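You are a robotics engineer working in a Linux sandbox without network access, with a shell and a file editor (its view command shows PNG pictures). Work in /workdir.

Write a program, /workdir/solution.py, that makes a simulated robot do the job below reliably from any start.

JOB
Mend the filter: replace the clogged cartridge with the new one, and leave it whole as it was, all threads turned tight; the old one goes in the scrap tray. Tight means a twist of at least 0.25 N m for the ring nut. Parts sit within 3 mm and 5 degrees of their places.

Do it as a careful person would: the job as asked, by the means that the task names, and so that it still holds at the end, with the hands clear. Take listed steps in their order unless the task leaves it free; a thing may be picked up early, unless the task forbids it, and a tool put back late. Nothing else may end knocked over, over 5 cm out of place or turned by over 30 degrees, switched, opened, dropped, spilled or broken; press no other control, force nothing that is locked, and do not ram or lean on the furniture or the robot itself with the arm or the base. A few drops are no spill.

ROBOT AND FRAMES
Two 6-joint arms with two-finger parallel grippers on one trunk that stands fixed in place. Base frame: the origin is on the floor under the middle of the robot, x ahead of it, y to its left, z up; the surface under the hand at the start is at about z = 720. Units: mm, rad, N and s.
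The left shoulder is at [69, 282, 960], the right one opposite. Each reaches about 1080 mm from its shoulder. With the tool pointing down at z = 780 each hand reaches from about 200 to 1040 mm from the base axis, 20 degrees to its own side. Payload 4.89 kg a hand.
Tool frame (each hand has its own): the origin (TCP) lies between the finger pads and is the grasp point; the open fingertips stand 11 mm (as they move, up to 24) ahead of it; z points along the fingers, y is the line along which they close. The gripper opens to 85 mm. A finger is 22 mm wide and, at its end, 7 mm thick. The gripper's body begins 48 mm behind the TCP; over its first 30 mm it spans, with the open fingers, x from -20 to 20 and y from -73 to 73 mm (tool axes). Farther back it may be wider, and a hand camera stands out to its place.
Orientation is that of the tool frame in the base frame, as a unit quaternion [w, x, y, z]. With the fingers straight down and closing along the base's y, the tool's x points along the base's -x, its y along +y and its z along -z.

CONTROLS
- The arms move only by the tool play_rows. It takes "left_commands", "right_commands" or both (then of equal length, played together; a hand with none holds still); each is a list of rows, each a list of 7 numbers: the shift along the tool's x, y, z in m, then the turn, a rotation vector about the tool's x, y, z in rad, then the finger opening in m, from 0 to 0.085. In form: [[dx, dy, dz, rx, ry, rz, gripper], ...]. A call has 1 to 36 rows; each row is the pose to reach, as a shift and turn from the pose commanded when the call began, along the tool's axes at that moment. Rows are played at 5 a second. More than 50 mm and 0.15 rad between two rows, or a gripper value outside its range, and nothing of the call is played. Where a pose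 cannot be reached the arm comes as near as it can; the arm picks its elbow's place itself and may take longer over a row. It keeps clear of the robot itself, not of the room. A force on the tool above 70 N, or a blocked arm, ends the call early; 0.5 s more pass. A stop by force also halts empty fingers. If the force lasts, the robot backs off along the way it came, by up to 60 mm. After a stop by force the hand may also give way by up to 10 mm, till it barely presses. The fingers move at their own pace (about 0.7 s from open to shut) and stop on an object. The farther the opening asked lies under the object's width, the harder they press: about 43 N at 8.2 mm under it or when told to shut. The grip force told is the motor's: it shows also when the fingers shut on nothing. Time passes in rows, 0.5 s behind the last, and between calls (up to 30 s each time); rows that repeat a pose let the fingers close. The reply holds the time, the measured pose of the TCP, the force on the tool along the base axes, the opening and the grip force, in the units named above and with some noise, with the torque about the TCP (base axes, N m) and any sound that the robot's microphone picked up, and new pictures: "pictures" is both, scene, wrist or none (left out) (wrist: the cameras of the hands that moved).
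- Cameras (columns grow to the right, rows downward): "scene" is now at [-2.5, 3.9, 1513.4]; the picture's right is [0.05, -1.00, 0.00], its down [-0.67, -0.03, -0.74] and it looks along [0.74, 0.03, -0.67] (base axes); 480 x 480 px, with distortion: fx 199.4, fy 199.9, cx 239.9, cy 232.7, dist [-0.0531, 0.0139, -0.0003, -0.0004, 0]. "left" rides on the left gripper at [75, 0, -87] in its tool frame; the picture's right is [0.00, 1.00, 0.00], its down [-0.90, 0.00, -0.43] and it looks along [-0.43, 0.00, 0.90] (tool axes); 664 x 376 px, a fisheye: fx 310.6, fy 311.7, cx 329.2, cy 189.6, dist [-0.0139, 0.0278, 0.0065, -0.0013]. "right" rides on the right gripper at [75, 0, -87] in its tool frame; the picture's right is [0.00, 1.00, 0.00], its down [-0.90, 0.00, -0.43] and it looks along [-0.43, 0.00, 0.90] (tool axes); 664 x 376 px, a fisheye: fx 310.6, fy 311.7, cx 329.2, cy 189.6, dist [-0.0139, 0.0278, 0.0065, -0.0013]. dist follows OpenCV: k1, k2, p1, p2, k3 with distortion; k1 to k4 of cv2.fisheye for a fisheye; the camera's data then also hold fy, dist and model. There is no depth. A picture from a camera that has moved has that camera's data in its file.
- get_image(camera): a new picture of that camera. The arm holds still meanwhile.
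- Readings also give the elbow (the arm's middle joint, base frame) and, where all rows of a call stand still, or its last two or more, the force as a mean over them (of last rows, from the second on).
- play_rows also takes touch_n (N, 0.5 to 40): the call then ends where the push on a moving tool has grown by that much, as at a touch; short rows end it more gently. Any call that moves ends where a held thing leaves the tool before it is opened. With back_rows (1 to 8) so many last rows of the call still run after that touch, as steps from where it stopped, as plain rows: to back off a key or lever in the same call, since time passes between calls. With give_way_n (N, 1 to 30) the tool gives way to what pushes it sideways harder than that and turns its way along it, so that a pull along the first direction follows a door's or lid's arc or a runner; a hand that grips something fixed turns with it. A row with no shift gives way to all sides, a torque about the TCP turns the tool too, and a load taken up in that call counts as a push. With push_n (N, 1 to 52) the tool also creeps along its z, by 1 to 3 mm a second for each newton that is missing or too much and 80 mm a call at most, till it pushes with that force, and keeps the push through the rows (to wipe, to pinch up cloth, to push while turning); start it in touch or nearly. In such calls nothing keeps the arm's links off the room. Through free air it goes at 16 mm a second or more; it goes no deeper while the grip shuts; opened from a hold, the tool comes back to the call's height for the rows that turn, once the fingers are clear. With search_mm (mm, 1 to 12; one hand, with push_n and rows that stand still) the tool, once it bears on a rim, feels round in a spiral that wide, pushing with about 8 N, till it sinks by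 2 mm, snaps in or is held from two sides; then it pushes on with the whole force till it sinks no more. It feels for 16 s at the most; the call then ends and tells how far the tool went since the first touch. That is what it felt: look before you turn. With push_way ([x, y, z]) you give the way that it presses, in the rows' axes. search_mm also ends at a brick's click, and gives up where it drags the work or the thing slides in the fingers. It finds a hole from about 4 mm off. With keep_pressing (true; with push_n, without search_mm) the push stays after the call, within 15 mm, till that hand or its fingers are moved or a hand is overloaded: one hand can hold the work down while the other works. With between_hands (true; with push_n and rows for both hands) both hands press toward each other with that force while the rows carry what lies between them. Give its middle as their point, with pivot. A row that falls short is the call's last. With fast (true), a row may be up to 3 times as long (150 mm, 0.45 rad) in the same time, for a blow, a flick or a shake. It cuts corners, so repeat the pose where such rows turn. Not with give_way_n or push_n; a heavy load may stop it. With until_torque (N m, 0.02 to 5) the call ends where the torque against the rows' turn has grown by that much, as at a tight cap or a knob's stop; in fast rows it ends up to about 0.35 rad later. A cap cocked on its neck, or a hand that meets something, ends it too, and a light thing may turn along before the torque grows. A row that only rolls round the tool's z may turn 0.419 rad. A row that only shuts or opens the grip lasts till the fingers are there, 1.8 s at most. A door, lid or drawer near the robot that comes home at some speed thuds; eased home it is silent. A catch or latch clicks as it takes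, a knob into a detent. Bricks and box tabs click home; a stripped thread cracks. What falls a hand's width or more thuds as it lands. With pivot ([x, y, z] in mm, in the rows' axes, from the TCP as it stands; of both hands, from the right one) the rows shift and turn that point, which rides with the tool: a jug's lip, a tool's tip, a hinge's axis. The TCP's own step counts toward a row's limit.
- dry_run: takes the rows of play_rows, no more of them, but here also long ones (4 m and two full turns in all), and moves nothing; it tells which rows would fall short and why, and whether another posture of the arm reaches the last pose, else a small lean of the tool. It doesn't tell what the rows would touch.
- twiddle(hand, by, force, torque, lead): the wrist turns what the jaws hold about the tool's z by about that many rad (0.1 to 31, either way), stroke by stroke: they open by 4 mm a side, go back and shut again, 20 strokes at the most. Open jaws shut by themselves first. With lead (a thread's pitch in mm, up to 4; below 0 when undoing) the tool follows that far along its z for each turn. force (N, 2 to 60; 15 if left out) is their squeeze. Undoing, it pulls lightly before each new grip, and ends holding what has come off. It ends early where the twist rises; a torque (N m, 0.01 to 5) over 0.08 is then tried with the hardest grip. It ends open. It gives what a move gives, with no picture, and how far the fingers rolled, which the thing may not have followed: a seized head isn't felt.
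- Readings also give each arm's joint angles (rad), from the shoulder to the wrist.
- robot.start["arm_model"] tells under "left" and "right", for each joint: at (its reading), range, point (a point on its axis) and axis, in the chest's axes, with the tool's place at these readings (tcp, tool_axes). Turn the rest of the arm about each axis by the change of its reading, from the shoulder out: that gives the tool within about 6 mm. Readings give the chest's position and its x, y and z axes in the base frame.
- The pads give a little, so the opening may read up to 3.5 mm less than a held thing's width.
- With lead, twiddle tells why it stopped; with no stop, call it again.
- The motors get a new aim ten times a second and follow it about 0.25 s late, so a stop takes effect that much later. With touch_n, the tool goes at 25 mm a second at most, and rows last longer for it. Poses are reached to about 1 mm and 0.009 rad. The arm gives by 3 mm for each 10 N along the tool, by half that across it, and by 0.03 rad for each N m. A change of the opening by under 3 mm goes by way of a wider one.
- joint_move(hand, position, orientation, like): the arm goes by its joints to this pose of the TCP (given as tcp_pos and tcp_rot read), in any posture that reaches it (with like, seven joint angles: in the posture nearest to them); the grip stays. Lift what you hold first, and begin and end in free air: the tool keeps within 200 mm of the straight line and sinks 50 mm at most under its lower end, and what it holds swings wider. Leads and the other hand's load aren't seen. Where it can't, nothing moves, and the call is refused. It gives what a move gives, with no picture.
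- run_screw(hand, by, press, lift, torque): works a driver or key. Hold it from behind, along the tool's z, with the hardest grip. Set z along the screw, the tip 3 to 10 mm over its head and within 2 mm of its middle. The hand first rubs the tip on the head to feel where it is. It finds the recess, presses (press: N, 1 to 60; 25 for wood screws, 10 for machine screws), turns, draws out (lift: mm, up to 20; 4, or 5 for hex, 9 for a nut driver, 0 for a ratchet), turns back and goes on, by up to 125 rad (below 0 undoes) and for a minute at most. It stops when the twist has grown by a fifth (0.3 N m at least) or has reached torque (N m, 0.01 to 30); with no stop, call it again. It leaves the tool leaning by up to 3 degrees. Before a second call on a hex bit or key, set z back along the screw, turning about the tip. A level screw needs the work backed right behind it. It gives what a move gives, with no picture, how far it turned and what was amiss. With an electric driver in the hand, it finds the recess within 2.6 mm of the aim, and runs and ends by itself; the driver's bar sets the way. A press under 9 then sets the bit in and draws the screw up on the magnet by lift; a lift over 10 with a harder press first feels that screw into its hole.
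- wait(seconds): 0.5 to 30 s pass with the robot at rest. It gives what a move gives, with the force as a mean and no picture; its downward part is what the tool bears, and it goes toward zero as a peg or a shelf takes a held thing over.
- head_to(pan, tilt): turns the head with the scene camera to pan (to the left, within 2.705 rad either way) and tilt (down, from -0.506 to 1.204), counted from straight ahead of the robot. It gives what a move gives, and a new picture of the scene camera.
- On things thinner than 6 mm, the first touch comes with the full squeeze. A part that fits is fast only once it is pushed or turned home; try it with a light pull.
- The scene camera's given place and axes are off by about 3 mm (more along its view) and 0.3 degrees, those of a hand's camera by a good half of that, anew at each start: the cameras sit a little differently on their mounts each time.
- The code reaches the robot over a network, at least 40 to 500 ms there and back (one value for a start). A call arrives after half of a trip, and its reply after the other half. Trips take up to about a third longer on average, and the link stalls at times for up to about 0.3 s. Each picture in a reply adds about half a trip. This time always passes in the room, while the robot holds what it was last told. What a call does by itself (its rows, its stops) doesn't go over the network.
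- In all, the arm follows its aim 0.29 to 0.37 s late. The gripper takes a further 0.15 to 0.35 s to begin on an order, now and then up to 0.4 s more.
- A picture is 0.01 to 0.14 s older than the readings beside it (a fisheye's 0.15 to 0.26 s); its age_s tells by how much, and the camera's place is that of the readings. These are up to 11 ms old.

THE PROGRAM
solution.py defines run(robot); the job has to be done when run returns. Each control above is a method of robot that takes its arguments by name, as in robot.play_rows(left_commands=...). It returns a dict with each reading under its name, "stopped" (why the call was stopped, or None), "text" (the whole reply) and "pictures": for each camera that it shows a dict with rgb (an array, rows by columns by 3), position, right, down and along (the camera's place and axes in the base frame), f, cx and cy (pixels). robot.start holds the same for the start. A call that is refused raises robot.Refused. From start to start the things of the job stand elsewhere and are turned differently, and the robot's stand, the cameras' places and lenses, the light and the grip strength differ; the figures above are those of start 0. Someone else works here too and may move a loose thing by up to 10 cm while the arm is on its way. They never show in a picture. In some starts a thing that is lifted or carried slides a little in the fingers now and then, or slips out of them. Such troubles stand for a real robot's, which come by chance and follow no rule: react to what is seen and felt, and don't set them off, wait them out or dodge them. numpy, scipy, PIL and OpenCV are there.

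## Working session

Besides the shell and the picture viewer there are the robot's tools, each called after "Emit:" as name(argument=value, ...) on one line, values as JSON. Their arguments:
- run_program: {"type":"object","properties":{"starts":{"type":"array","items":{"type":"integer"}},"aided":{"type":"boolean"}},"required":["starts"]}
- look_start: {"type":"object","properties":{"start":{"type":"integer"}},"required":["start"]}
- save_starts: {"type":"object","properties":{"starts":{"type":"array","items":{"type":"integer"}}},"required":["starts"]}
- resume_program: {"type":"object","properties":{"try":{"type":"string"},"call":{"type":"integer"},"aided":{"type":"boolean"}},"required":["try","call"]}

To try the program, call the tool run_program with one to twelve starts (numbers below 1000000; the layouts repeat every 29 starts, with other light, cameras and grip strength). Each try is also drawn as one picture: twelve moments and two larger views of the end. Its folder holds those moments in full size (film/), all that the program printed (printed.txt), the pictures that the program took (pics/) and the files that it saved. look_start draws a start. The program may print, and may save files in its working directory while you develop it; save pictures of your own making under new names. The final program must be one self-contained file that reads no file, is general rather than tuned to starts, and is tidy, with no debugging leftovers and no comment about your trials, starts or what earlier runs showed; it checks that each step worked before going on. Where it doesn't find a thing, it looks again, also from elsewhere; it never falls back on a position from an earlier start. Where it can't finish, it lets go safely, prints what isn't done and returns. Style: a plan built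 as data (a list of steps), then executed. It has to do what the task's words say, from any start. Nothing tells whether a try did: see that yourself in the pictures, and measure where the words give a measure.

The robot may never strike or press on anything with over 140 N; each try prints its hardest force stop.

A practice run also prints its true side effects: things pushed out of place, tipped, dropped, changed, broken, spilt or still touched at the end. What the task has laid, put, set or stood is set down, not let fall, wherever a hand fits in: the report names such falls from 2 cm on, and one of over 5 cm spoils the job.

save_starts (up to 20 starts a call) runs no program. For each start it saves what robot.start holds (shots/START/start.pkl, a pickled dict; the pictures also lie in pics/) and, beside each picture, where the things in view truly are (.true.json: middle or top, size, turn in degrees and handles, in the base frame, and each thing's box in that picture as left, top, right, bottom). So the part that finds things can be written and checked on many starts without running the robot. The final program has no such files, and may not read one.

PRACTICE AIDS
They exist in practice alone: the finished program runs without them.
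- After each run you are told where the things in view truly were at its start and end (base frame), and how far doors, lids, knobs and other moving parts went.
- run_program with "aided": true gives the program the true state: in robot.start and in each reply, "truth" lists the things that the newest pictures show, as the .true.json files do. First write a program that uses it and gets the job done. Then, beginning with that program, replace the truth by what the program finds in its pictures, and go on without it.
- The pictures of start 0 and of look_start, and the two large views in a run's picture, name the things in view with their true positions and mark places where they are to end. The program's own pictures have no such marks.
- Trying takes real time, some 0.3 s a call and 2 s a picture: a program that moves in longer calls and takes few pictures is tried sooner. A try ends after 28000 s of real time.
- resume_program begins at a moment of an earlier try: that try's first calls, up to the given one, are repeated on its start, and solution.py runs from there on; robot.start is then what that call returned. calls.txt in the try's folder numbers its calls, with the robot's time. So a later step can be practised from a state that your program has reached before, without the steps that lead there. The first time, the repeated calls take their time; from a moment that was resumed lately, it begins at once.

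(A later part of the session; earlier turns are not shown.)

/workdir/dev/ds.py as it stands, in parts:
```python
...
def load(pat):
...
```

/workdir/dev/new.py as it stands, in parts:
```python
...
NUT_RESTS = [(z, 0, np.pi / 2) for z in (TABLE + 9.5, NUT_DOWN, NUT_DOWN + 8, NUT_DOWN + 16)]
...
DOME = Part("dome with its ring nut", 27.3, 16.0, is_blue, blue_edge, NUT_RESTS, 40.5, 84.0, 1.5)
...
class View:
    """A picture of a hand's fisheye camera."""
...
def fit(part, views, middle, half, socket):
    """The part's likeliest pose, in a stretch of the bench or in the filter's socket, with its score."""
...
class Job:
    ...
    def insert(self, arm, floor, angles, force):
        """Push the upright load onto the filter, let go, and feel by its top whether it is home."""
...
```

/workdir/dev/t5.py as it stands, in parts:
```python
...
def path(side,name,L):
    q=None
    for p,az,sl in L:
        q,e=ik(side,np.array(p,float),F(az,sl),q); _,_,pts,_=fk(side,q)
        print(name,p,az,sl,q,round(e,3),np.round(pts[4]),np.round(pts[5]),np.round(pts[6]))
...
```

Emit:
run_program(starts=[414,415,420,421,422,423,425,426,427,428,430,433])

```text
start 414: the program ran to its end; ended at 568 s after 185 calls; force stops 0; side effects: none; picture: runs/037_start414/film.png
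truly, at the start (base frame, mm): filter dome middle [632.0, -15.0, 812.0], turned -90.0 degrees; new cartridge middle [591.0, 171.0, 754.0], turned -155.0 degrees; ring nut middle [632.0, -15.0, 769.0], turned -90.0 degrees; scrap tray top [557.0, -295.0, 724.0], turned -90.0 degrees; cartridge rack middle [567.0, 255.0, 732.0], turned -90.0 degrees; scrap tray middle [557.0, -295.0, 735.0], turned -90.0 degrees; air coupling middle [582.0, -500.0, 757.0], turned -90.0 degrees; brass stem middle [532.0, -500.0, 759.0], turned -90.0 degrees; brass stem middle [482.0, -500.0, 759.0], turned -90.0 degrees; filter leaflet middle [864.0, 66.0, 853.0], turned -86.0 degrees
truly, at the end (base frame, mm): filter dome middle [632.0, -15.0, 812.0], turned -90.0 degrees; new cartridge middle [632.0, -15.0, 801.0], turned -155.0 degrees; ring nut middle [632.0, -15.0, 769.0], turned -51.0 degrees; clogged cartridge middle [564.0, -281.0, 738.0], turned -91.0 degrees; scrap tray top [557.0, -295.0, 724.0], turned -90.0 degrees; brass stem middle [432.0, -500.0, 759.0], turned -90.0 degrees; brass stem middle [482.0, -500.0, 759.0], turned -90.0 degrees; brass stem middle [432.0, -550.0, 759.0], turned -90.0 degrees; brass stem middle [532.0, -500.0, 759.0], turned -90.0 degrees; brass stem middle [482.0, -550.0, 759.0], turned -90.0 degrees; black hose plug middle [444.0, 519.0, 727.0], turned -146.0 degrees; brass stem middle [532.0, -550.0, 759.0], turned -90.0 degrees; blue hose plug middle [394.0, 519.0, 727.0], turned -146.0 degrees; yellow lead plug middle [494.0, 519.0, 727.0], turned -146.0 degrees; air coupling middle [582.0, -500.0, 757.0], turned -90.0 degrees; stem rack middle [507.0, -525.0, 733.0], turned -90.0 degrees
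The filter is mended.

start 415: the program ran to its end; ended at 651 s after 223 calls; force stops 0; side effects: none; picture: runs/037_start415/film.png
truly, at the start (base frame, mm): filter dome middle [632.0, 35.0, 812.0], turned -90.0 degrees; new cartridge middle [461.0, 273.0, 734.0], turned 149.0 degrees; ring nut middle [632.0, 35.0, 769.0], turned -90.0 degrees; scrap tray top [557.0, -245.0, 724.0], turned -90.0 degrees; scrap tray middle [557.0, -245.0, 735.0], turned -90.0 degrees; cartridge rack middle [537.0, 315.0, 732.0], turned -121.0 degrees; air coupling middle [582.0, -450.0, 757.0], turned -90.0 degrees; brass stem middle [532.0, -450.0, 759.0], turned -90.0 degrees; brass stem middle [482.0, -450.0, 759.0], turned -90.0 degrees; brass stem middle [432.0, -450.0, 759.0], turned -90.0 degrees; exhaust silencer middle [582.0, -500.0, 758.0], turned -90.0 degrees; brass stem middle [532.0, -500.0, 759.0], turned -90.0 degrees; brass stem middle [482.0, -500.0, 759.0], turned -90.0 degrees; filter leaflet middle [823.0, 43.0, 853.0], turned -97.0 degrees
truly, at the end (base frame, mm): filter dome middle [632.0, 35.0, 812.0], turned -90.0 degrees; new cartridge middle [632.0, 35.0, 801.0], turned -151.0 degrees; ring nut middle [632.0, 35.0, 769.0], turned 11.0 degrees; clogged cartridge middle [564.0, -249.0, 738.0], turned -89.0 degrees; scrap tray top [558.0, -245.0, 724.0], turned -90.0 degrees; brass stem middle [432.0, -450.0, 759.0], turned -90.0 degrees; brass stem middle [482.0, -450.0, 759.0], turned -90.0 degrees; brass stem middle [432.0, -500.0, 759.0], turned -90.0 degrees; brass stem middle [482.0, -500.0, 759.0], turned -90.0 degrees; brass stem middle [532.0, -450.0, 759.0], turned -90.0 degrees; brass stem middle [532.0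, -500.0, 759.0], turned -90.0 degrees; air coupling middle [582.0, -450.0, 757.0], turned -90.0 degrees; stem rack middle [507.0, -475.0, 733.0], turned -90.0 degrees; exhaust silencer middle [582.0, -500.0, 758.0], turned -90.0 degrees; black hose plug middle [444.0, 569.0, 727.0], turned -146.0 degrees; blue hose plug middle [394.0, 569.0, 727.0], turned -146.0 degrees
The filter is mended.

start 420: the program ran to its end; ended at 550 s after 182 calls; force stops 0; side effects: none; picture: runs/037_start420/film.png
truly, at the start (base frame, mm): filter dome middle [632.0, 35.0, 812.0], turned -90.0 degrees; new cartridge middle [606.0, 153.0, 754.0], turned -167.0 degrees; ring nut middle [632.0, 35.0, 769.0], turned -90.0 degrees; scrap tray top [557.0, -245.0, 724.0], turned -90.0 degrees; filter leaflet middle [817.0, 172.0, 853.0], turned -90.0 degrees; cartridge rack middle [567.0, 305.0, 732.0], turned -90.0 degrees; scrap tray middle [557.0, -245.0, 735.0], turned -90.0 degrees; brass stem middle [532.0, -450.0, 759.0], turned -90.0 degrees; air coupling middle [582.0, -450.0, 757.0], turned -90.0 degrees; brass stem middle [482.0, -450.0, 759.0], turned -90.0 degrees; brass stem middle [432.0, -450.0, 759.0], turned -90.0 degrees; exhaust silencer middle [582.0, -500.0, 758.0], turned -90.0 degrees; brass stem middle [532.0, -500.0, 759.0], turned -90.0 degrees; brass stem middle [482.0, -500.0, 759.0], turned -90.0 degrees; stem rack middle [507.0, -475.0, 733.0], turned -90.0 degrees; brass stem middle [432.0, -500.0, 759.0], turned -90.0 degrees
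truly, at the end (base frame, mm): filter dome middle [632.0, 35.0, 812.0], turned -90.0 degrees; new cartridge middle [632.0, 35.0, 801.0], turned -166.0 degrees; ring nut middle [632.0, 35.0, 769.0], turned -48.0 degrees; clogged cartridge middle [562.0, -247.0, 738.0], turned -90.0 degrees; scrap tray top [557.0, -245.0, 724.0], turned -90.0 degrees; brass stem middle [432.0, -450.0, 759.0], turned -90.0 degrees; brass stem middle [482.0, -450.0, 759.0], turned -90.0 degrees; brass stem middle [432.0, -500.0, 759.0], turned -90.0 degrees; brass stem middle [482.0, -500.0, 759.0], turned -90.0 degrees; brass stem middle [532.0, -450.0, 759.0], turned -90.0 degrees; brass stem middle [532.0, -500.0, 759.0], turned -90.0 degrees; air coupling middle [582.0, -450.0, 757.0], turned -90.0 degrees; stem rack middle [507.0, -475.0, 733.0], turned -90.0 degrees; exhaust silencer middle [582.0, -500.0, 758.0], turned -90.0 degrees; black hose plug middle [444.0, 569.0, 727.0], turned -146.0 degrees; blue hose plug middle [394.0, 569.0, 727.0], turned -146.0 degrees
The filter is mended.

start 421: the program ran to its end; ended at 532 s after 176 calls; force stops 0; side effects: none; picture: runs/037_start421/film.png
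truly, at the start (base frame, mm): filter dome middle [632.0, 35.0, 812.0], turned -90.0 degrees; new cartridge middle [697.0, 169.0, 754.0], turned 23.0 degrees; ring nut middle [632.0, 35.0, 769.0], turned -90.0 degrees; scrap tray top [557.0, -245.0, 724.0], turned -90.0 degrees; cartridge rack middle [567.0, 305.0, 732.0], turned -90.0 degrees; air coupling middle [582.0, -450.0, 757.0], turned -90.0 degrees; scrap tray middle [557.0, -245.0, 735.0], turned -90.0 degrees; brass stem middle [532.0, -450.0, 759.0], turned -90.0 degrees; exhaust silencer middle [582.0, -500.0, 758.0], turned -90.0 degrees; brass stem middle [482.0, -450.0, 759.0], turned -90.0 degrees; brass stem middle [532.0, -500.0, 759.0], turned -90.0 degrees; brass stem middle [432.0, -450.0, 759.0], turned -90.0 degrees; brass stem middle [482.0, -500.0, 759.0], turned -90.0 degrees; stem rack middle [507.0, -475.0, 733.0], turned -90.0 degrees; brass stem middle [432.0, -500.0, 759.0], turned -90.0 degrees; yellow lead plug middle [494.0, 569.0, 727.0], turned -146.0 degrees
truly, at the end (base frame, mm): filter dome middle [632.0, 35.0, 812.0], turned -91.0 degrees; new cartridge middle [632.0, 35.0, 801.0], turned 22.0 degrees; ring nut middle [632.0, 35.0, 769.0], turned -50.0 degrees; clogged cartridge middle [560.0, -243.0, 738.0], turned -91.0 degrees; scrap tray top [557.0, -245.0, 724.0], turned -90.0 degrees; brass stem middle [432.0, -450.0, 759.0], turned -90.0 degrees; brass stem middle [482.0, -450.0, 759.0], turned -90.0 degrees; brass stem middle [432.0, -500.0, 759.0], turned -90.0 degrees; brass stem middle [482.0, -500.0, 759.0], turned -90.0 degrees; brass stem middle [532.0, -450.0, 759.0], turned -90.0 degrees; brass stem middle [532.0, -500.0, 759.0], turned -90.0 degrees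; air coupling middle [582.0, -450.0, 757.0], turned -90.0 degrees; stem rack middle [507.0, -475.0, 733.0], turned -90.0 degrees; exhaust silencer middle [582.0, -500.0, 758.0], turned -90.0 degrees; black hose plug middle [444.0, 569.0, 727.0], turned -146.0 degrees; blue hose plug middle [394.0, 569.0, 727.0], turned -146.0 degrees
The filter is mended.

start 422: the program ran to its end; ended at 543 s after 185 calls; force stops 0; side effects: none; picture: runs/037_start422/film.png
truly, at the start (base frame, mm): filter dome middle [632.0, 35.0, 812.0], turned -90.0 degrees; new cartridge middle [628.0, 173.0, 754.0], turned 1.0 degrees; ring nut middle [632.0, 35.0, 769.0], turned -90.0 degrees; scrap tray top [557.0, -245.0, 724.0], turned -90.0 degrees; cartridge rack middle [567.0, 305.0, 732.0], turned -90.0 degrees; scrap tray middle [557.0, -245.0, 735.0], turned -90.0 degrees; filter leaflet middle [866.0, -67.0, 853.0], turned -85.0 degrees; air coupling middle [582.0, -450.0, 757.0], turned -90.0 degrees; yellow lead plug middle [494.0, 569.0, 727.0], turned -146.0 degrees; brass stem middle [532.0, -450.0, 759.0], turned -90.0 degrees; black hose plug middle [444.0, 569.0, 727.0], turned -146.0 degrees; brass stem middle [482.0, -450.0, 759.0], turned -90.0 degrees; exhaust silencer middle [582.0, -500.0, 758.0], turned -90.0 degrees; blue hose plug middle [394.0, 569.0, 727.0], turned -146.0 degrees
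truly, at the end (base frame, mm): filter dome middle [632.0, 35.0, 812.0], turned -90.0 degrees; new cartridge middle [632.0, 35.0, 801.0], turned 1.0 degrees; ring nut middle [632.0, 35.0, 769.0], turned -48.0 degrees; clogged cartridge middle [561.0, -242.0, 738.0], turned -90.0 degrees; scrap tray top [557.0, -245.0, 724.0], turned -90.0 degrees; brass stem middle [432.0, -450.0, 759.0], turned -90.0 degrees; brass stem middle [482.0, -450.0, 759.0], turned -90.0 degrees; brass stem middle [432.0, -500.0, 759.0], turned -90.0 degrees; brass stem middle [482.0, -500.0, 759.0], turned -90.0 degrees; brass stem middle [532.0, -450.0, 759.0], turned -90.0 degrees; brass stem middle [532.0, -500.0, 759.0], turned -90.0 degrees; air coupling middle [582.0, -450.0, 757.0], turned -90.0 degrees; stem rack middle [507.0, -475.0, 733.0], turned -90.0 degrees; exhaust silencer middle [582.0, -500.0, 758.0], turned -90.0 degrees; black hose plug middle [444.0, 569.0, 727.0], turned -146.0 degrees; blue hose plug middle [394.0, 569.0, 727.0], turned -146.0 degrees
The filter is mended.

start 423: the program ran to its end; ended at 569 s after 178 calls; force stops 0; side effects: none; picture: runs/037_start423/film.png
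truly, at the start (base frame, mm): filter dome middle [632.0, 35.0, 812.0], turned -90.0 degrees; new cartridge middle [616.0, 103.0, 762.0], turned 4.0 degrees; ring nut middle [632.0, 35.0, 769.0], turned -90.0 degrees; scrap tray top [557.0, -245.0, 724.0], turned -90.0 degrees; cartridge rack middle [567.0, 305.0, 732.0], turned -90.0 degrees; scrap tray middle [557.0, -245.0, 735.0], turned -90.0 degrees; filter leaflet middle [827.0, 78.0, 853.0], turned -91.0 degrees; brass stem middle [532.0, -450.0, 759.0], turned -90.0 degrees; air coupling middle [582.0, -450.0, 757.0], turned -90.0 degrees; brass stem middle [482.0, -450.0, 759.0], turned -90.0 degrees; brass stem middle [432.0, -450.0, 759.0], turned -90.0 degrees; exhaust silencer middle [582.0, -500.0, 758.0], turned -90.0 degrees; brass stem middle [532.0, -500.0, 759.0], turned -90.0 degrees; yellow lead plug middle [494.0, 569.0, 727.0], turned -146.0 degrees; brass stem middle [482.0, -500.0, 759.0], turned -90.0 degrees; stem rack middle [507.0, -475.0, 733.0], turned -90.0 degrees
truly, at the end (base frame, mm): filter dome middle [632.0, 35.0, 812.0], turned -88.0 degrees; new cartridge middle [632.0, 35.0, 801.0], turned 5.0 degrees; ring nut middle [632.0, 35.0, 769.0], turned -51.0 degrees; clogged cartridge middle [562.0, -249.0, 738.0], turned -89.0 degrees; scrap tray top [557.0, -245.0, 724.0], turned -90.0 degrees; brass stem middle [432.0, -450.0, 759.0], turned -90.0 degrees; brass stem middle [482.0, -450.0, 759.0], turned -90.0 degrees; brass stem middle [432.0, -500.0, 759.0], turned -90.0 degrees; brass stem middle [482.0, -500.0, 759.0], turned -90.0 degrees; brass stem middle [532.0, -450.0, 759.0], turned -90.0 degrees; brass stem middle [532.0, -500.0, 759.0], turned -90.0 degrees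; air coupling middle [582.0, -450.0, 757.0], turned -90.0 degrees; stem rack middle [507.0, -475.0, 733.0], turned -90.0 degrees; exhaust silencer middle [582.0, -500.0, 758.0], turned -90.0 degrees; black hose plug middle [444.0, 569.0, 727.0], turned -146.0 degrees; blue hose plug middle [394.0, 569.0, 727.0], turned -146.0 degrees
The filter is mended.

start 425: the program ran to its end; ended at 560 s after 182 calls; force stops 0; side effects: none; picture: runs/037_start425/film.png
truly, at the start (base frame, mm): filter dome middle [632.0, -15.0, 812.0], turned -90.0 degrees; new cartridge middle [683.0, 94.0, 754.0], turned -98.0 degrees; ring nut middle [632.0, -15.0, 769.0], turned -90.0 degrees; scrap tray top [557.0, -295.0, 724.0], turned -90.0 degrees; cartridge rack middle [567.0, 255.0, 732.0], turned -90.0 degrees; scrap tray middle [557.0, -295.0, 735.0], turned -90.0 degrees; air coupling middle [582.0, -500.0, 757.0], turned -90.0 degrees; brass stem middle [532.0, -500.0, 759.0], turned -90.0 degrees; brass stem middle [482.0, -500.0, 759.0], turned -90.0 degrees; filter leaflet middle [829.0, 54.0, 853.0], turned -86.0 degrees; brass stem middle [432.0, -500.0, 759.0], turned -90.0 degrees; exhaust silencer middle [582.0, -550.0, 758.0], turned -90.0 degrees; brass stem middle [532.0, -550.0, 759.0], turned -90.0 degrees; brass stem middle [482.0, -550.0, 759.0], turned -90.0 degrees
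truly, at the end (base frame, mm): filter dome middle [632.0, -15.0, 812.0], turned -90.0 degrees; new cartridge middle [632.0, -15.0, 801.0], turned -99.0 degrees; ring nut middle [632.0, -15.0, 769.0], turned -54.0 degrees; clogged cartridge middle [561.0, -291.0, 738.0], turned -91.0 degrees; scrap tray top [557.0, -295.0, 724.0], turned -90.0 degrees; brass stem middle [432.0, -500.0, 759.0], turned -90.0 degrees; brass stem middle [482.0, -500.0, 759.0], turned -90.0 degrees; brass stem middle [432.0, -550.0, 759.0], turned -90.0 degrees; brass stem middle [532.0, -500.0, 759.0], turned -90.0 degrees; brass stem middle [482.0, -550.0, 759.0], turned -90.0 degrees; black hose plug middle [444.0, 519.0, 727.0], turned -146.0 degrees; blue hose plug middle [394.0, 519.0, 727.0], turned -146.0 degrees; brass stem middle [532.0, -550.0, 759.0], turned -90.0 degrees; yellow lead plug middle [494.0, 519.0, 727.0], turned -146.0 degrees; air coupling middle [582.0, -500.0, 757.0], turned -90.0 degrees; stem rack middle [507.0, -525.0, 733.0], turned -90.0 degrees
The filter is mended.

start 426: the program ran to its end; ended at 563 s after 181 calls; force stops 0; side effects: none; picture: runs/037_start426/film.png
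truly, at the start (base frame, mm): filter dome middle [632.0, 35.0, 812.0], turned -90.0 degrees; new cartridge middle [635.0, 119.0, 754.0], turned 162.0 degrees; ring nut middle [632.0, 35.0, 769.0], turned -90.0 degrees; scrap tray top [557.0, -245.0, 724.0], turned -90.0 degrees; scrap tray middle [557.0, -245.0, 735.0], turned -90.0 degrees; air coupling middle [582.0, -450.0, 757.0], turned -90.0 degrees; brass stem middle [532.0, -450.0, 759.0], turned -90.0 degrees; brass stem middle [482.0, -450.0, 759.0], turned -90.0 degrees; brass stem middle [432.0, -450.0, 759.0], turned -90.0 degrees; exhaust silencer middle [582.0, -500.0, 758.0], turned -90.0 degrees; brass stem middle [532.0, -500.0, 759.0], turned -90.0 degrees; brass stem middle [482.0, -500.0, 759.0], turned -90.0 degrees; stem rack middle [507.0, -475.0, 733.0], turned -90.0 degrees; brass stem middle [432.0, -500.0, 759.0], turned -90.0 degrees; cartridge rack middle [567.0, 305.0, 732.0], turned -90.0 degrees; filter leaflet middle [843.0, 53.0, 853.0], turned -99.0 degrees
truly, at the end (base frame, mm): filter dome middle [632.0, 35.0, 812.0], turned -90.0 degrees; new cartridge middle [632.0, 35.0, 801.0], turned 163.0 degrees; ring nut middle [632.0, 35.0, 769.0], turned -52.0 degrees; clogged cartridge middle [562.0, -236.0, 738.0], turned -91.0 degrees; scrap tray top [557.0, -245.0, 724.0], turned -90.0 degrees; brass stem middle [432.0, -450.0, 759.0], turned -90.0 degrees; brass stem middle [482.0, -450.0, 759.0], turned -90.0 degrees; brass stem middle [432.0, -500.0, 759.0], turned -90.0 degrees; brass stem middle [482.0, -500.0, 759.0], turned -90.0 degrees; brass stem middle [532.0, -450.0, 759.0], turned -90.0 degrees; brass stem middle [532.0, -500.0, 759.0], turned -90.0 degrees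; air coupling middle [582.0, -450.0, 757.0], turned -90.0 degrees; stem rack middle [507.0, -475.0, 733.0], turned -90.0 degrees; exhaust silencer middle [582.0, -500.0, 758.0], turned -90.0 degrees; black hose plug middle [444.0, 569.0, 727.0], turned -146.0 degrees; blue hose plug middle [394.0, 569.0, 727.0], turned -146.0 degrees
The filter is mended.

start 427: the program ran to its end; ended at 649 s after 211 calls; force stops 0; side effects: none; picture: runs/037_start427/film.png
truly, at the start (base frame, mm): filter dome middle [632.0, 35.0, 812.0], turned -90.0 degrees; new cartridge middle [692.0, 281.0, 734.0], turned 25.0 degrees; ring nut middle [632.0, 35.0, 769.0], turned -90.0 degrees; scrap tray top [557.0, -245.0, 724.0], turned -90.0 degrees; cartridge rack middle [612.0, 344.0, 732.0], turned -57.0 degrees; scrap tray middle [557.0, -245.0, 735.0], turned -90.0 degrees; brass stem middle [532.0, -450.0, 759.0], turned -90.0 degrees; filter leaflet middle [813.0, 84.0, 853.0], turned -91.0 degrees; yellow lead plug middle [494.0, 569.0, 727.0], turned -146.0 degrees; air coupling middle [582.0, -450.0, 757.0], turned -90.0 degrees; brass stem middle [482.0, -450.0, 759.0], turned -90.0 degrees; brass stem middle [432.0, -450.0, 759.0], turned -90.0 degrees; black hose plug middle [444.0, 569.0, 727.0], turned -146.0 degrees
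truly, at the end (base frame, mm): filter dome middle [475.0, -82.0, 762.0], turned -124.0 degrees; new cartridge middle [632.0, 35.0, 801.0], turned 135.0 degrees; ring nut middle [400.0, -50.0, 729.0], turned -139.0 degrees; clogged cartridge middle [561.0, -245.0, 738.0], turned -90.0 degrees; scrap tray top [557.0, -245.0, 724.0], turned -90.0 degrees; brass stem middle [432.0, -450.0, 759.0], turned -90.0 degrees; brass stem middle [482.0, -450.0, 759.0], turned -90.0 degrees; brass stem middle [432.0, -500.0, 759.0], turned -90.0 degrees; brass stem middle [482.0, -500.0, 759.0], turned -90.0 degrees; brass stem middle [532.0, -450.0, 759.0], turned -90.0 degrees; brass stem middle [532.0, -500.0, 759.0], turned -90.0 degrees; air coupling middle [582.0, -450.0, 757.0], turned -90.0 degrees; stem rack middle [507.0, -475.0, 733.0], turned -90.0 degrees; exhaust silencer middle [582.0, -500.0, 758.0], turned -90.0 degrees; black hose plug middle [444.0, 569.0, 727.0], turned -146.0 degrees; blue hose plug middle [394.0, 569.0, 727.0], turned -146.0 degrees
push the new cartridge home: the new cartridge slipped from the fingers
put the dome and the nut back: the dome with its ring nut slipped from the fingers
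put the dome and the nut back: the right hand fell short
put the dome and the nut back: the fingers missed the dome with its ring nut
put the dome and the nut back: the fingers missed the dome with its ring nut
put the dome and the nut back: the fingers missed the dome with its ring nut
put the dome and the nut back: the fingers missed the dome with its ring nut
put the dome and the nut back: the fingers missed the dome with its ring nut
Not done: put the dome and the nut back; turn the ring nut tight; take the hands clear

start 428: the program ran to its end; ended at 569 s after 184 calls; force stops 0; side effects: none; picture: runs/037_start428/film.png
truly, at the start (base frame, mm): filter dome middle [632.0, 85.0, 812.0], turned -90.0 degrees; new cartridge middle [669.0, 225.0, 734.0], turned -114.0 degrees; ring nut middle [632.0, 85.0, 769.0], turned -90.0 degrees; scrap tray top [557.0, -195.0, 724.0], turned -90.0 degrees; scrap tray middle [557.0, -195.0, 735.0], turned -90.0 degrees; brass stem middle [532.0, -400.0, 759.0], turned -90.0 degrees; air coupling middle [582.0, -400.0, 757.0], turned -90.0 degrees; brass stem middle [482.0, -400.0, 759.0], turned -90.0 degrees; cartridge rack middle [567.0, 279.0, 732.0], turned -117.0 degrees; brass stem middle [432.0, -400.0, 759.0], turned -90.0 degrees; exhaust silencer middle [582.0, -450.0, 758.0], turned -90.0 degrees; brass stem middle [532.0, -450.0, 759.0], turned -90.0 degrees; brass stem middle [482.0, -450.0, 759.0], turned -90.0 degrees; stem rack middle [507.0, -425.0, 733.0], turned -90.0 degrees; filter leaflet middle [799.0, 121.0, 853.0], turned -94.0 degrees; brass stem middle [432.0, -450.0, 759.0], turned -90.0 degrees
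truly, at the end (base frame, mm): filter dome middle [632.0, 85.0, 812.0], turned -91.0 degrees; new cartridge middle [632.0, 85.0, 801.0], turned -16.0 degrees; ring nut middle [632.0, 85.0, 770.0], turned -41.0 degrees; clogged cartridge middle [563.0, -197.0, 738.0], turned -89.0 degrees; scrap tray top [557.0, -195.0, 724.0], turned -90.0 degrees; brass stem middle [432.0, -450.0, 759.0], turned -90.0 degrees; brass stem middle [432.0, -400.0, 759.0], turned -90.0 degrees; brass stem middle [482.0, -450.0, 759.0], turned -90.0 degrees; brass stem middle [482.0, -400.0, 759.0], turned -90.0 degrees; brass stem middle [532.0, -450.0, 759.0], turned -90.0 degrees; brass stem middle [532.0, -400.0, 759.0], turned -90.0 degrees; exhaust silencer middle [582.0, -450.0, 758.0], turned -90.0 degrees; stem rack middle [507.0, -425.0, 733.0], turned -90.0 degrees; air coupling middle [582.0, -400.0, 757.0], turned -90.0 degrees; black hose plug middle [444.0, 619.0, 727.0], turned -146.0 degrees; blue hose plug middle [394.0, 619.0, 727.0], turned -146.0 degrees
The filter is mended.

start 430: the program ran to its end; ended at 567 s after 182 calls; force stops 0; side effects: none; picture: runs/037_start430/film.png
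truly, at the start (base frame, mm): filter dome middle [632.0, 35.0, 812.0], turned -90.0 degrees; new cartridge middle [548.0, 318.0, 754.0], turned -7.0 degrees; ring nut middle [632.0, 35.0, 769.0], turned -90.0 degrees; scrap tray top [557.0, -245.0, 724.0], turned -90.0 degrees; scrap tray middle [557.0, -245.0, 735.0], turned -90.0 degrees; cartridge rack middle [622.0, 263.0, 732.0], turned -97.0 degrees
truly, at the end (base frame, mm): filter dome middle [632.0, 35.0, 812.0], turned -90.0 degrees; new cartridge middle [632.0, 35.0, 801.0], turned -7.0 degrees; ring nut middle [632.0, 35.0, 769.0], turned -59.0 degrees; clogged cartridge middle [561.0, -244.0, 738.0], turned -90.0 degrees; scrap tray top [557.0, -245.0, 724.0], turned -90.0 degrees; brass stem middle [432.0, -450.0, 759.0], turned -90.0 degrees; brass stem middle [482.0, -450.0, 759.0], turned -90.0 degrees; brass stem middle [432.0, -500.0, 759.0], turned -90.0 degrees; brass stem middle [482.0, -500.0, 759.0], turned -90.0 degrees; brass stem middle [532.0, -450.0, 759.0], turned -90.0 degrees; brass stem middle [532.0, -500.0, 759.0], turned -90.0 degrees; air coupling middle [582.0, -450.0, 757.0], turned -90.0 degrees; stem rack middle [507.0, -475.0, 733.0], turned -90.0 degrees; exhaust silencer middle [582.0, -500.0, 758.0], turned -90.0 degrees; black hose plug middle [444.0, 569.0, 727.0], turned -146.0 degrees; blue hose plug middle [394.0, 569.0, 727.0], turned -146.0 degrees
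The filter is mended.

start 433: the program ran to its end; ended at 579 s after 179 calls; force stops 0; side effects: none; picture: runs/037_start433/film.png
truly, at the start (base frame, mm): filter dome middle [632.0, 35.0, 812.0], turned -90.0 degrees; new cartridge middle [525.0, 323.0, 754.0], turned 134.0 degrees; ring nut middle [632.0, 35.0, 769.0], turned -90.0 degrees; scrap tray top [557.0, -245.0, 724.0], turned -90.0 degrees; cartridge rack middle [594.0, 364.0, 732.0], turned -61.0 degrees; filter leaflet middle [843.0, 77.0, 853.0], turned -88.0 degrees; scrap tray middle [557.0, -245.0, 735.0], turned -90.0 degrees; yellow lead plug middle [494.0, 569.0, 727.0], turned -146.0 degrees
truly, at the end (base frame, mm): filter dome middle [632.0, 35.0, 812.0], turned -90.0 degrees; new cartridge middle [632.0, 35.0, 801.0], turned 134.0 degrees; ring nut middle [632.0, 35.0, 769.0], turned -54.0 degrees; clogged cartridge middle [563.0, -247.0, 738.0], turned -90.0 degrees; scrap tray top [557.0, -245.0, 724.0], turned -90.0 degrees; brass stem middle [432.0, -450.0, 759.0], turned -90.0 degrees; brass stem middle [482.0, -450.0, 759.0], turned -90.0 degrees; brass stem middle [432.0, -500.0, 759.0], turned -90.0 degrees; brass stem middle [482.0, -500.0, 759.0], turned -90.0 degrees; brass stem middle [532.0, -450.0, 759.0], turned -90.0 degrees; brass stem middle [532.0, -500.0, 759.0], turned -90.0 degrees; air coupling middle [582.0, -450.0, 757.0], turned -90.0 degrees; stem rack middle [507.0, -475.0, 733.0], turned -90.0 degrees; exhaust silencer middle [582.0, -500.0, 758.0], turned -90.0 degrees; black hose plug middle [444.0, 569.0, 727.0], turned -146.0 degrees; blue hose plug middle [394.0, 569.0, 727.0], turned -146.0 degrees
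The filter is mended.
```

```bash
cd /workdir; cmp solution.py dev/new.py && echo same; ls runs/037_start427/pics | grep -v json | tail -50 | tr '\n' ' '; sed -n 140,215p runs/037_start427/calls.txt | tr '\n' ';'; cat dev/mont.py
```

```text
same
133_left.png 138_left.png 141_left.png 142_left.png 143_left.png 145_left.png 146_left.png 147_left.png 148_left.png 149_left.png 155_left.png 160_left.png 161_left.png 162_left.png 166_left.png 179_right.png 180_right.png 181_right.png 185_right.png 187_right.png 188_right.png 189_right.png 190_right.png 191_right.png 193_right.png 194_right.png 195_right.png 196_right.png 197_right.png 199_right.png 202_right.png 206_right.png 216_right.png 217_right.png 218_right.png 220_right.png 222_right.png 223_right.png 228_right.png 229_right.png 230_right.png 236_right.png 237_right.png 238_right.png 242_right.png 243_right.png 244_right.png 249_right.png 250_right.png 251_right.png 140 432.0 s play_rows;141 436.2 s play_rows;142 439.9 s play_rows;143 442.4 s play_rows;144 446.1 s play_rows;145 449.4 s play_rows;146 451.3 s play_rows;147 453.5 s play_rows;148 456.1 s play_rows;149 459.8 s play_rows;150 462.5 s play_rows;151 466.3 s play_rows;152 469.8 s play_rows;153 473.3 s play_rows;154 476.1 s play_rows;155 479.1 s play_rows;156 481.6 s play_rows;157 484.1 s play_rows;158 488.3 s play_rows;159 493.6 s play_rows;160 496.3 s play_rows;161 502.1 s play_rows;162 505.4 s play_rows;163 506.7 s play_rows;164 509.9 s play_rows;165 511.6 s play_rows;166 513.8 s play_rows;167 517.1 s play_rows;168 520.4 s play_rows;169 525.6 s play_rows;170 529.3 s play_rows;171 531.4 s play_rows;172 533.3 s play_rows;173 535.1 s play_rows;174 540.7 s play_rows;175 543.6 s play_rows;176 546.3 s play_rows;177 551.4 s play_rows;178 554.2 s play_rows;179 558.2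 s play_rows;180 560.8 s play_rows;181 564.6 s play_rows;182 566.0 s play_rows;183 569.2 s play_rows;184 570.8 s play_rows;185 573.7 s play_rows;186 576.9 s play_rows;187 579.4 s play_rows;188 583.5 s play_rows;189 584.8 s play_rows;190 588.1 s play_rows;191 589.9 s play_rows;192 592.7 s play_rows;193 596.0 s play_rows;194 598.5 s play_rows;195 602.2 s play_rows;196 605.6 s play_rows;197 607.4 s play_rows;198 610.2 s play_rows;199 613.5 s play_rows;200 616.0 s play_rows;201 619.8 s play_rows;202 623.2 s play_rows;203 625.0 s play_rows;204 627.9 s play_rows;205 631.1 s play_rows;206 633.6 s play_rows;207 637.3 s play_rows;208 640.7 s play_rows;209 642.5 s play_rows;210 645.4 s play_rows;211 649.2 s play_rows;import sys
from PIL import Image, ImageDraw
out=sys.argv[1]; cols=int(sys.argv[2]); sc=float(sys.argv[3]); fs=sys.argv[4:]
ims=[Image.open(f).convert('RGB') for f in fs]
w=int(max(i.width for i in ims)*sc); h=int(max(i.height for i in ims)*sc)
W=Image.new('RGB',(w*cols,h*((len(ims)+cols-1)//cols)))
for k,i in enumerate(ims):
    j=i.resize((int(i.width*sc),int(i.height*sc)),Image.LANCZOS)
    ImageDraw.Draw(j).text((3,3),'/'.join(fs[k].split('/')[-3:]),fill=(255,0,255))
    W.paste(j,(w*(k%cols),h*(k//cols)))
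W.save(out)
```

View /workdir/runs/037_start427/film.png

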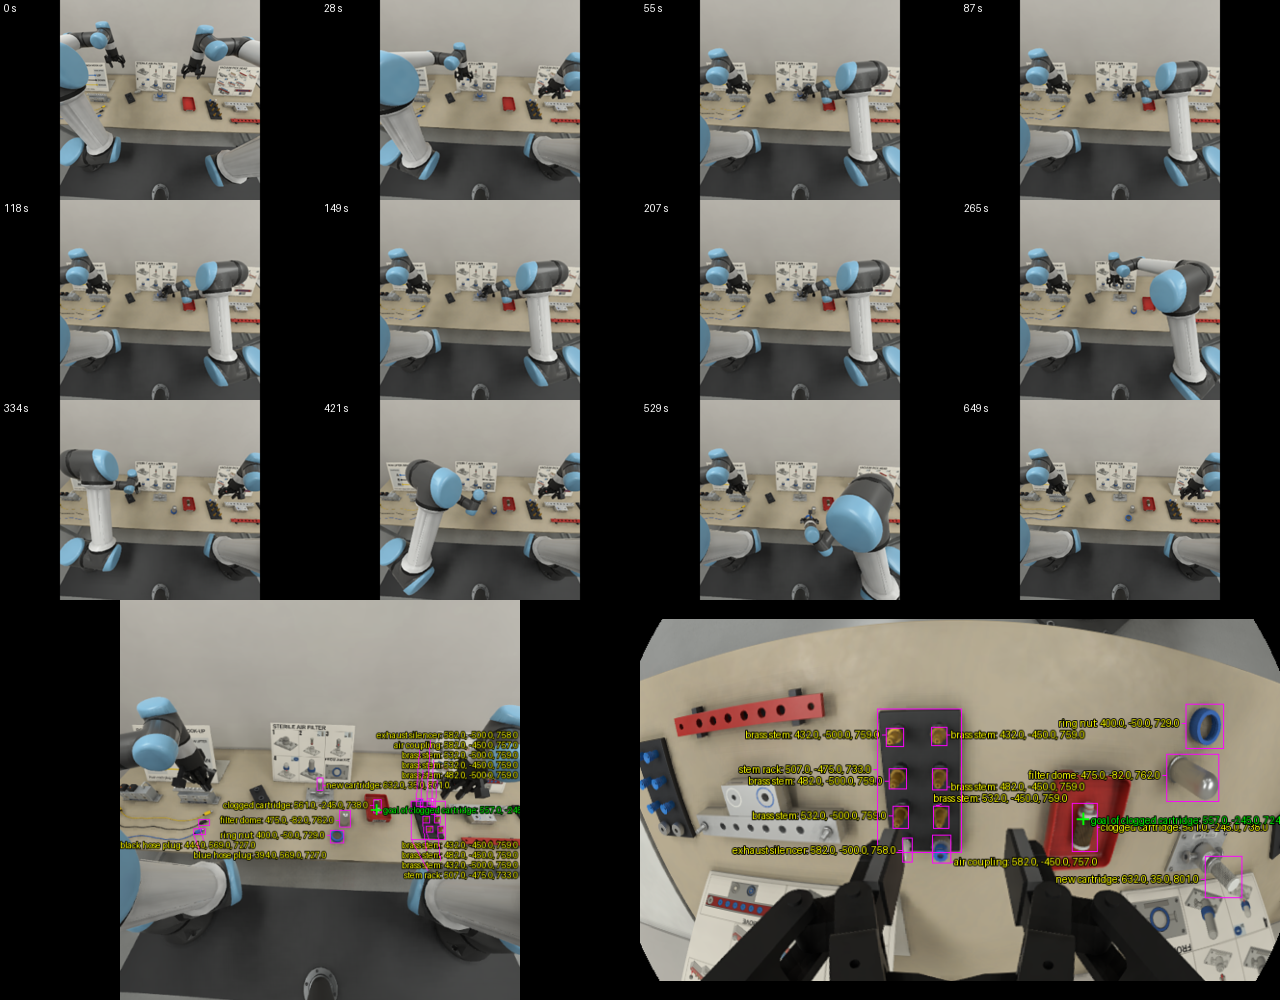

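```bash
cd /workdir/runs/037_start427/pics; python3 /workdir/dev/mont.py /tmp/m.png 3 0.75 179_right.png 181_right.png 185_right.png 187_right.png 188_right.png 189_right.png 190_right.png 191_right.png 193_right.png 194_right.png 195_right.png 196_right.png 197_right.png 199_right.png 202_right.png 206_right.png 216_right.png 217_right.png; for n in 179 181 185 187 188 189 190 191 193 194 195 196 197 199 202 206 216; do python3 -c "
import json;d=json.load(open('${n}_right.json'));print($n,[round(x) for x in d['position']],[round(x,2) for x in d['along']],d.get('time'))"; done
```

```text
179 [383, -138, 982] [0.43, -0.0, -0.9] None
181 [398, -100, 920] [0.44, 0.01, -0.9] None
185 [399, -98, 891] [0.43, 0.0, -0.9] None
187 [542, -6, 980] [0.43, 0.0, -0.9] None
188 [543, 76, 982] [0.43, -0.0, -0.9] None
189 [536, -159, 1047] [0.43, -0.0, -0.9] None
190 [394, -298, 1044] [0.43, -0.0, -0.9] None
191 [386, -143, 983] [0.43, -0.0, -0.9] None
193 [384, -63, 981] [0.43, 0.0, -0.9] None
194 [398, -99, 1048] [0.43, 0.0, -0.9] None
195 [386, -139, 980] [0.43, -0.01, -0.9] None
196 [386, -61, 981] [0.43, 0.01, -0.9] None
197 [327, -23, 888] [0.81, -0.42, -0.41] None
199 [627, -178, 887] [-0.81, 0.42, -0.41] None
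202 [408, -67, 895] [0.38, -0.2, -0.9] None
206 [411, -66, 864] [0.38, -0.2, -0.91] None
216 [321, -88, 983] [0.43, -0.0, -0.9] None
```

View /tmp/m.png

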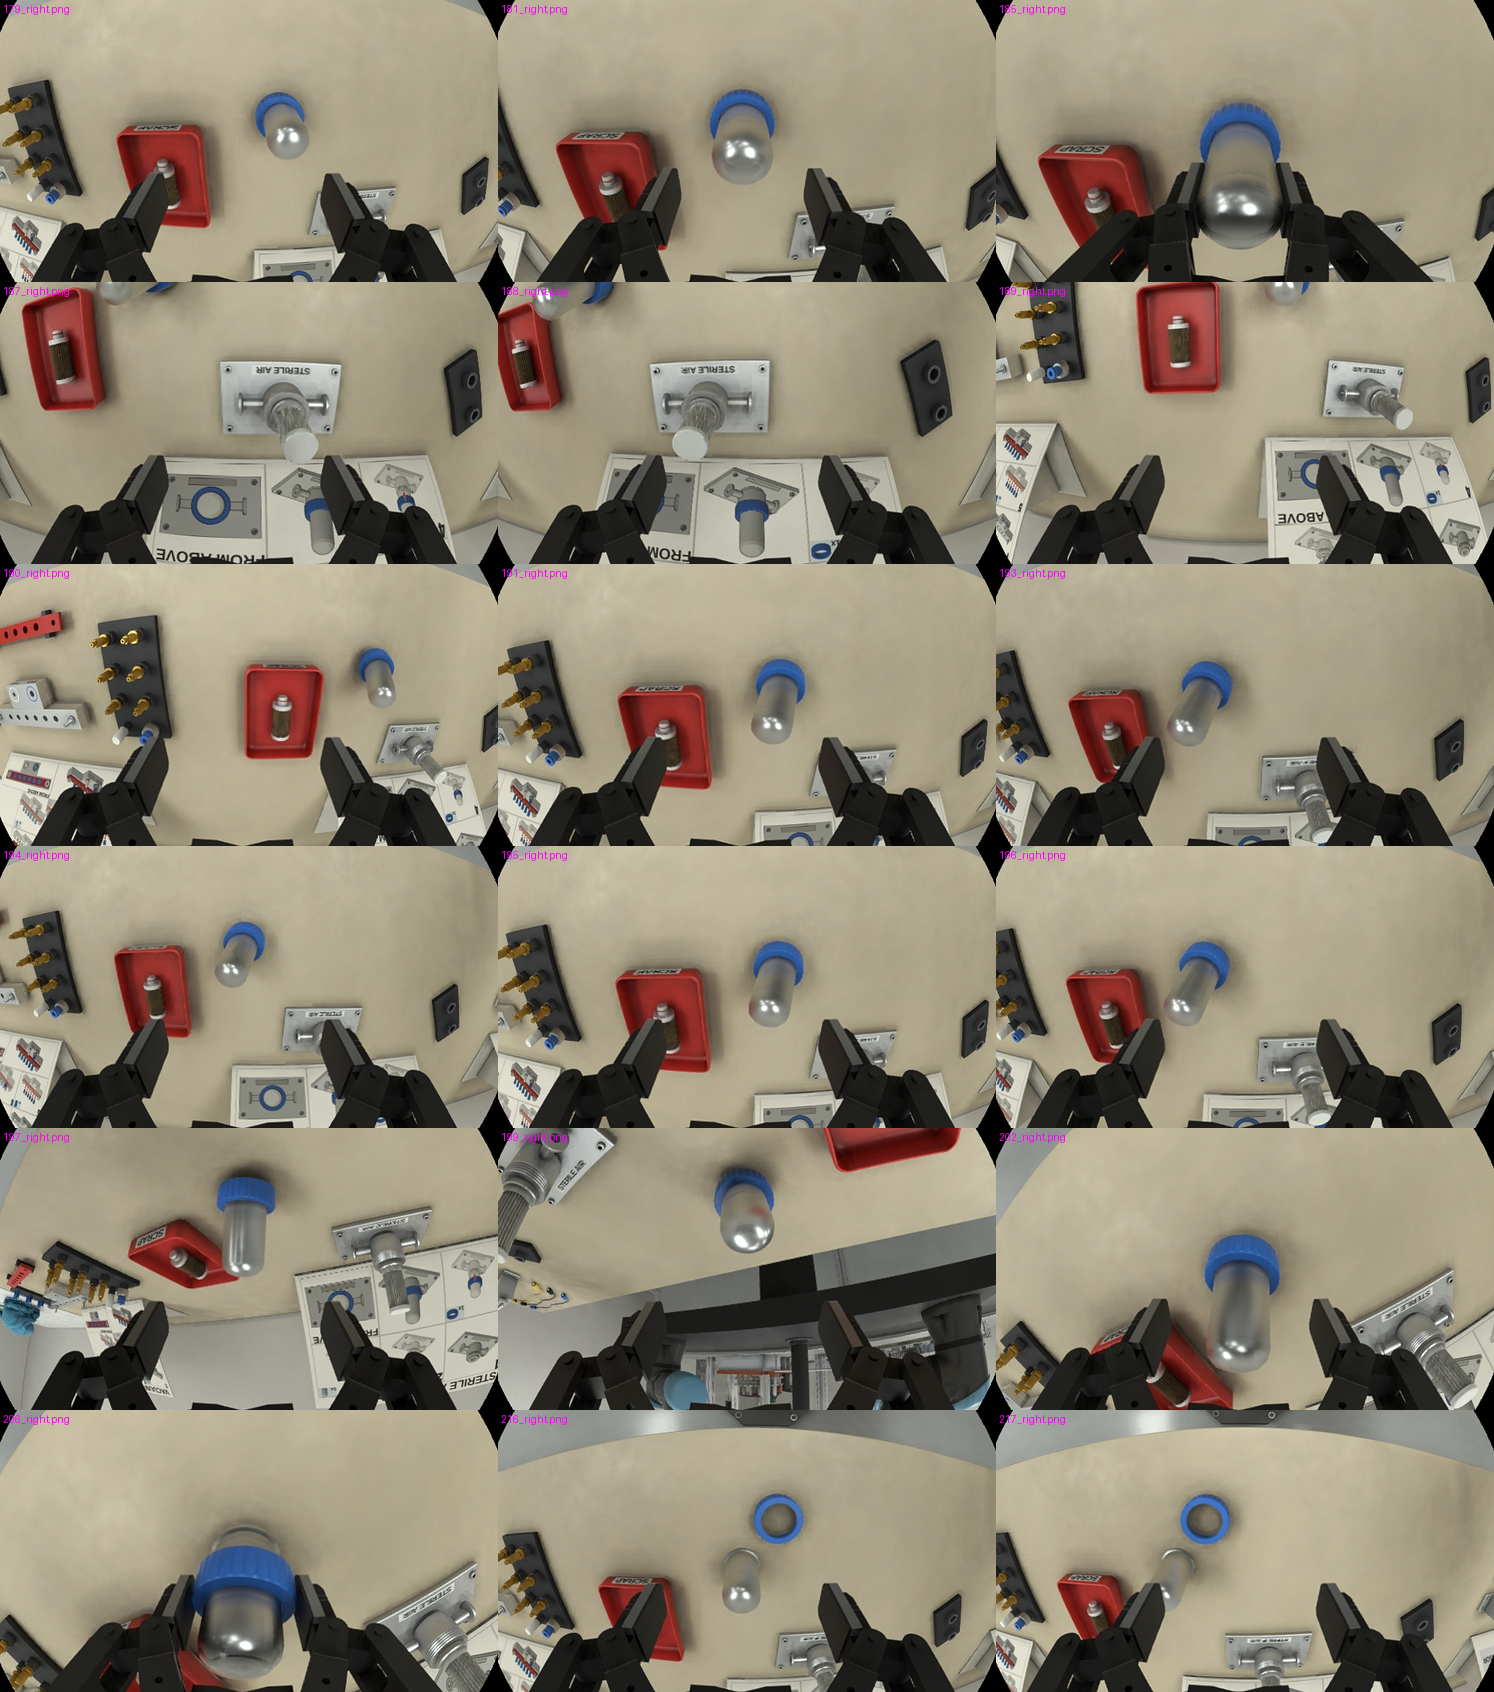

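```bash
cd /workdir; cat runs/037_start427/pics/195_right.json | tr -d ' \n' | cut -c1-600; echo; cat > dev/t13.py <<'E'
import sys,json,numpy as np
from PIL import Image
sys.path.insert(0,'dev')
import new as S
def V(n,run='runs/037_start427'):
    d=json.load(open(f'{run}/pics/{n}_right.json')); d['rgb']=np.array(Image.open(f'{run}/pics/{n}_right.png').convert('RGB')); return S.View(d,np.zeros(3))
ax=np.array([632,35.])
for ns in ((191,193),(195,196),(190,),(194,),(197,),(199,),(202,),(179,180)):
    vs=[V(n) for n in ns]
    s,p=S.fit(S.DOME,vs,np.array([470,-100.]),(60,60),ax); print(ns,'now',round(s,2),p.round(2))
    for rests in ([(S.TABLE+z,k*np.pi/8,r) for z in (20,) for r in (0.99,) for k in range(16)],S.NUT_RESTS[:1]):
        s,p=S.fit(S.DOME._replace(rests=rests),vs,np.array([470,-100.]),(60,60),ax); print('    ',round(s,2),p.round(2))
E
python3 dev/t13.py; grep -l "filter dome.* 2[0-9]$" runs/0*/log.txt; grep -h "CHANGED filter dome" runs/0*/log.txt | awk '{print $NF}' | sort -n | uniq -c | tr '\n' ';'
```

```text
{"position":[385.9,-139.2,980.4],"right":[0.0074,1.0,-0.0022],"down":[0.9017,-0.0058,0.4323],"along":[0.4323,-0.0051,-0.9017],"f":310.6,"cx":329.2,"cy":189.6,"fy":311.7,"dist":[-0.0139,0.0278,0.0065,-0.0013],"model":"fisheye","age_s":0.172}

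(191, 193) now 0.89 [ 474.75 -102.75  737.75    2.55   -1.01]
     0.87 [ 474.75 -102.75  738.25    5.82    0.99]
     0.79 [ 476.   -103.5   739.5     0.      1.57]
(195, 196) now 0.88 [ 474.75 -102.5   738.25    2.58   -1.01]
     0.86 [ 475.   -102.5   737.25    5.81    0.99]
     0.78 [ 476.25 -103.5   738.75    0.      1.57]
(190,) now 0.73 [ 475.5  -104.25  739.25    2.41   -0.93]
     0.82 [ 4.7500e+02 -1.0200e+02  7.3475e+02 -3.5000e-01  9.9000e-01]
     0.52 [477.5  -97.75 728.75   0.     1.57]
(194,) now 0.89 [ 475.   -102.75  737.75    2.67   -1.01]
     0.89 [ 475.   -102.75  737.75    5.73    0.99]
     0.83 [ 477.   -103.5   737.      0.      1.57]
(197,) now 0.81 [ 479.5  -104.25  735.75    0.      1.57]
     0.73 [ 474.25 -101.25  729.75    5.72    0.99]
     0.81 [ 479.5  -104.25  735.75    0.      1.57]
(199,) now 0.59 [477.25 -99.   736.     0.     1.57]
     0.67 [478.75 -99.75 738.75   5.85   0.99]
     0.59 [477.25 -99.   736.     0.     1.57]
(202,) now 0.92 [ 475.   -102.    739.75    0.      1.57]
     0.88 [ 474.   -100.25  736.5     5.44    0.99]
     0.92 [ 475.   -102.    739.75    0.      1.57]
(179, 180) now 0.88 [ 472.   -100.75  731.5     0.      1.57]
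     0.7 [ 4.6975e+02 -1.0075e+02  7.3025e+02  3.0000e-02  9.9000e-01]
     0.88 [ 472.   -100.75  731.5     0.      1.57]
runs/030_start126/log.txt
     39 0;      2 1;      1 28;      2 85;      4 86;      1 90;      3 92;      1 94;      2 97;      4 98;      1 100;      1 101;      2 103;      1 104;      2 105;      1 107;      2 108;      1 118;      1 119;      1 120;      1 129;
```

```bash
cd /workdir; cat dev/e5.py; grep -A1 "CHANGED filter dome" runs/0*/log.txt | grep -B0 -A1 -E "filter dome.* ([1-9]|[1-7][0-9])$" | cut -c1-170 | head -40
```

```text
_ms = lip_score
def lip_score(*a):
    s = _ms(*a); _log('    LIP', f'{s:.2f}'); _DATA[-1].update(nut=a[1].copy(), end=0, score=s); return s
def _run(robot):
    job = Job(robot); arm = job.right; job.use(arm)
    rng = np.random.default_rng(int(robot.start['time'] * 10) + SEED)
    arm.look_from((480, -20), 1000)
    job.axis = np.array(_T['new cartridge']['centre'][:2]); job.turned = 0
    job.last_seen[DOME.name] = np.array(_T['ring nut']['centre'][:2])
    for k in range(N):
        if not attempt(robot, job, 'take', Job.take_dome): return
        a = rng.uniform(0, 2 * np.pi); d = np.array([np.cos(a), np.sin(a), 0])
        mid = at(job.axis + (-215, -40), TABLE + 60 + rng.choice([60, 105, 158]))
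        ang = (0, rng.uniform(-.5, .5), rng.uniform(-.5, .5))
        arm.move((at(arm.position, mid[2]), arm.angles), (mid - 80 * d, ang))
        rows = [[*(rng.uniform(15, 30) * 0 + 22 * (k + 1) * d) @ arm.axes / 1000, 0, 0, 0, 0.0305 if k < 1 else 0.05] for k in range(6)]
        arm.load = None; arm.grip = 50
        arm.reply = robot.play_rows(right_commands=np.array(rows).tolist()); arm.read(arm.reply, 0)
        arm.look_from(mid[:2], 1000); arm.look_from(mid[:2], 1000)
        job.last_seen[DOME.name] = np.array(_T['ring nut']['centre'][:2])
        msg = str([(_T[n]['centre'], _T[n]['tilt']) for n in ('ring nut', 'filter dome')])
        print(k, msg); _log('DROP', k, msg)
TRIES = 4; N = 9; SEED = 3
runs/030_start126/log.txt:       CHANGED filter dome [335.0, 21.0, 821.0] [386.0, 15.0, 767.0] -129.0 28
runs/030_start126/log.txt-       CHANGED ring nut [321.0, 31.0, 782.0] [371.0, 17.0, 738.0] -110.0 18
--
runs/033_start122/log.txt:       CHANGED filter dome [479.0, -17.0, 864.0] [421.0, 27.0, 762.0] -78.0 1
runs/033_start122/log.txt-       CHANGED ring nut [475.0, -35.0, 826.0] [421.0, 25.0, 729.0] -33.0 0
--
runs/033_start122/log.txt:       CHANGED filter dome [350.0, 8.0, 924.0] [393.0, 30.0, 762.0] -73.0 1
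runs/033_start122/log.txt-       CHANGED ring nut [352.0, 16.0, 882.0] [392.0, 30.0, 730.0] -30.0 0
```

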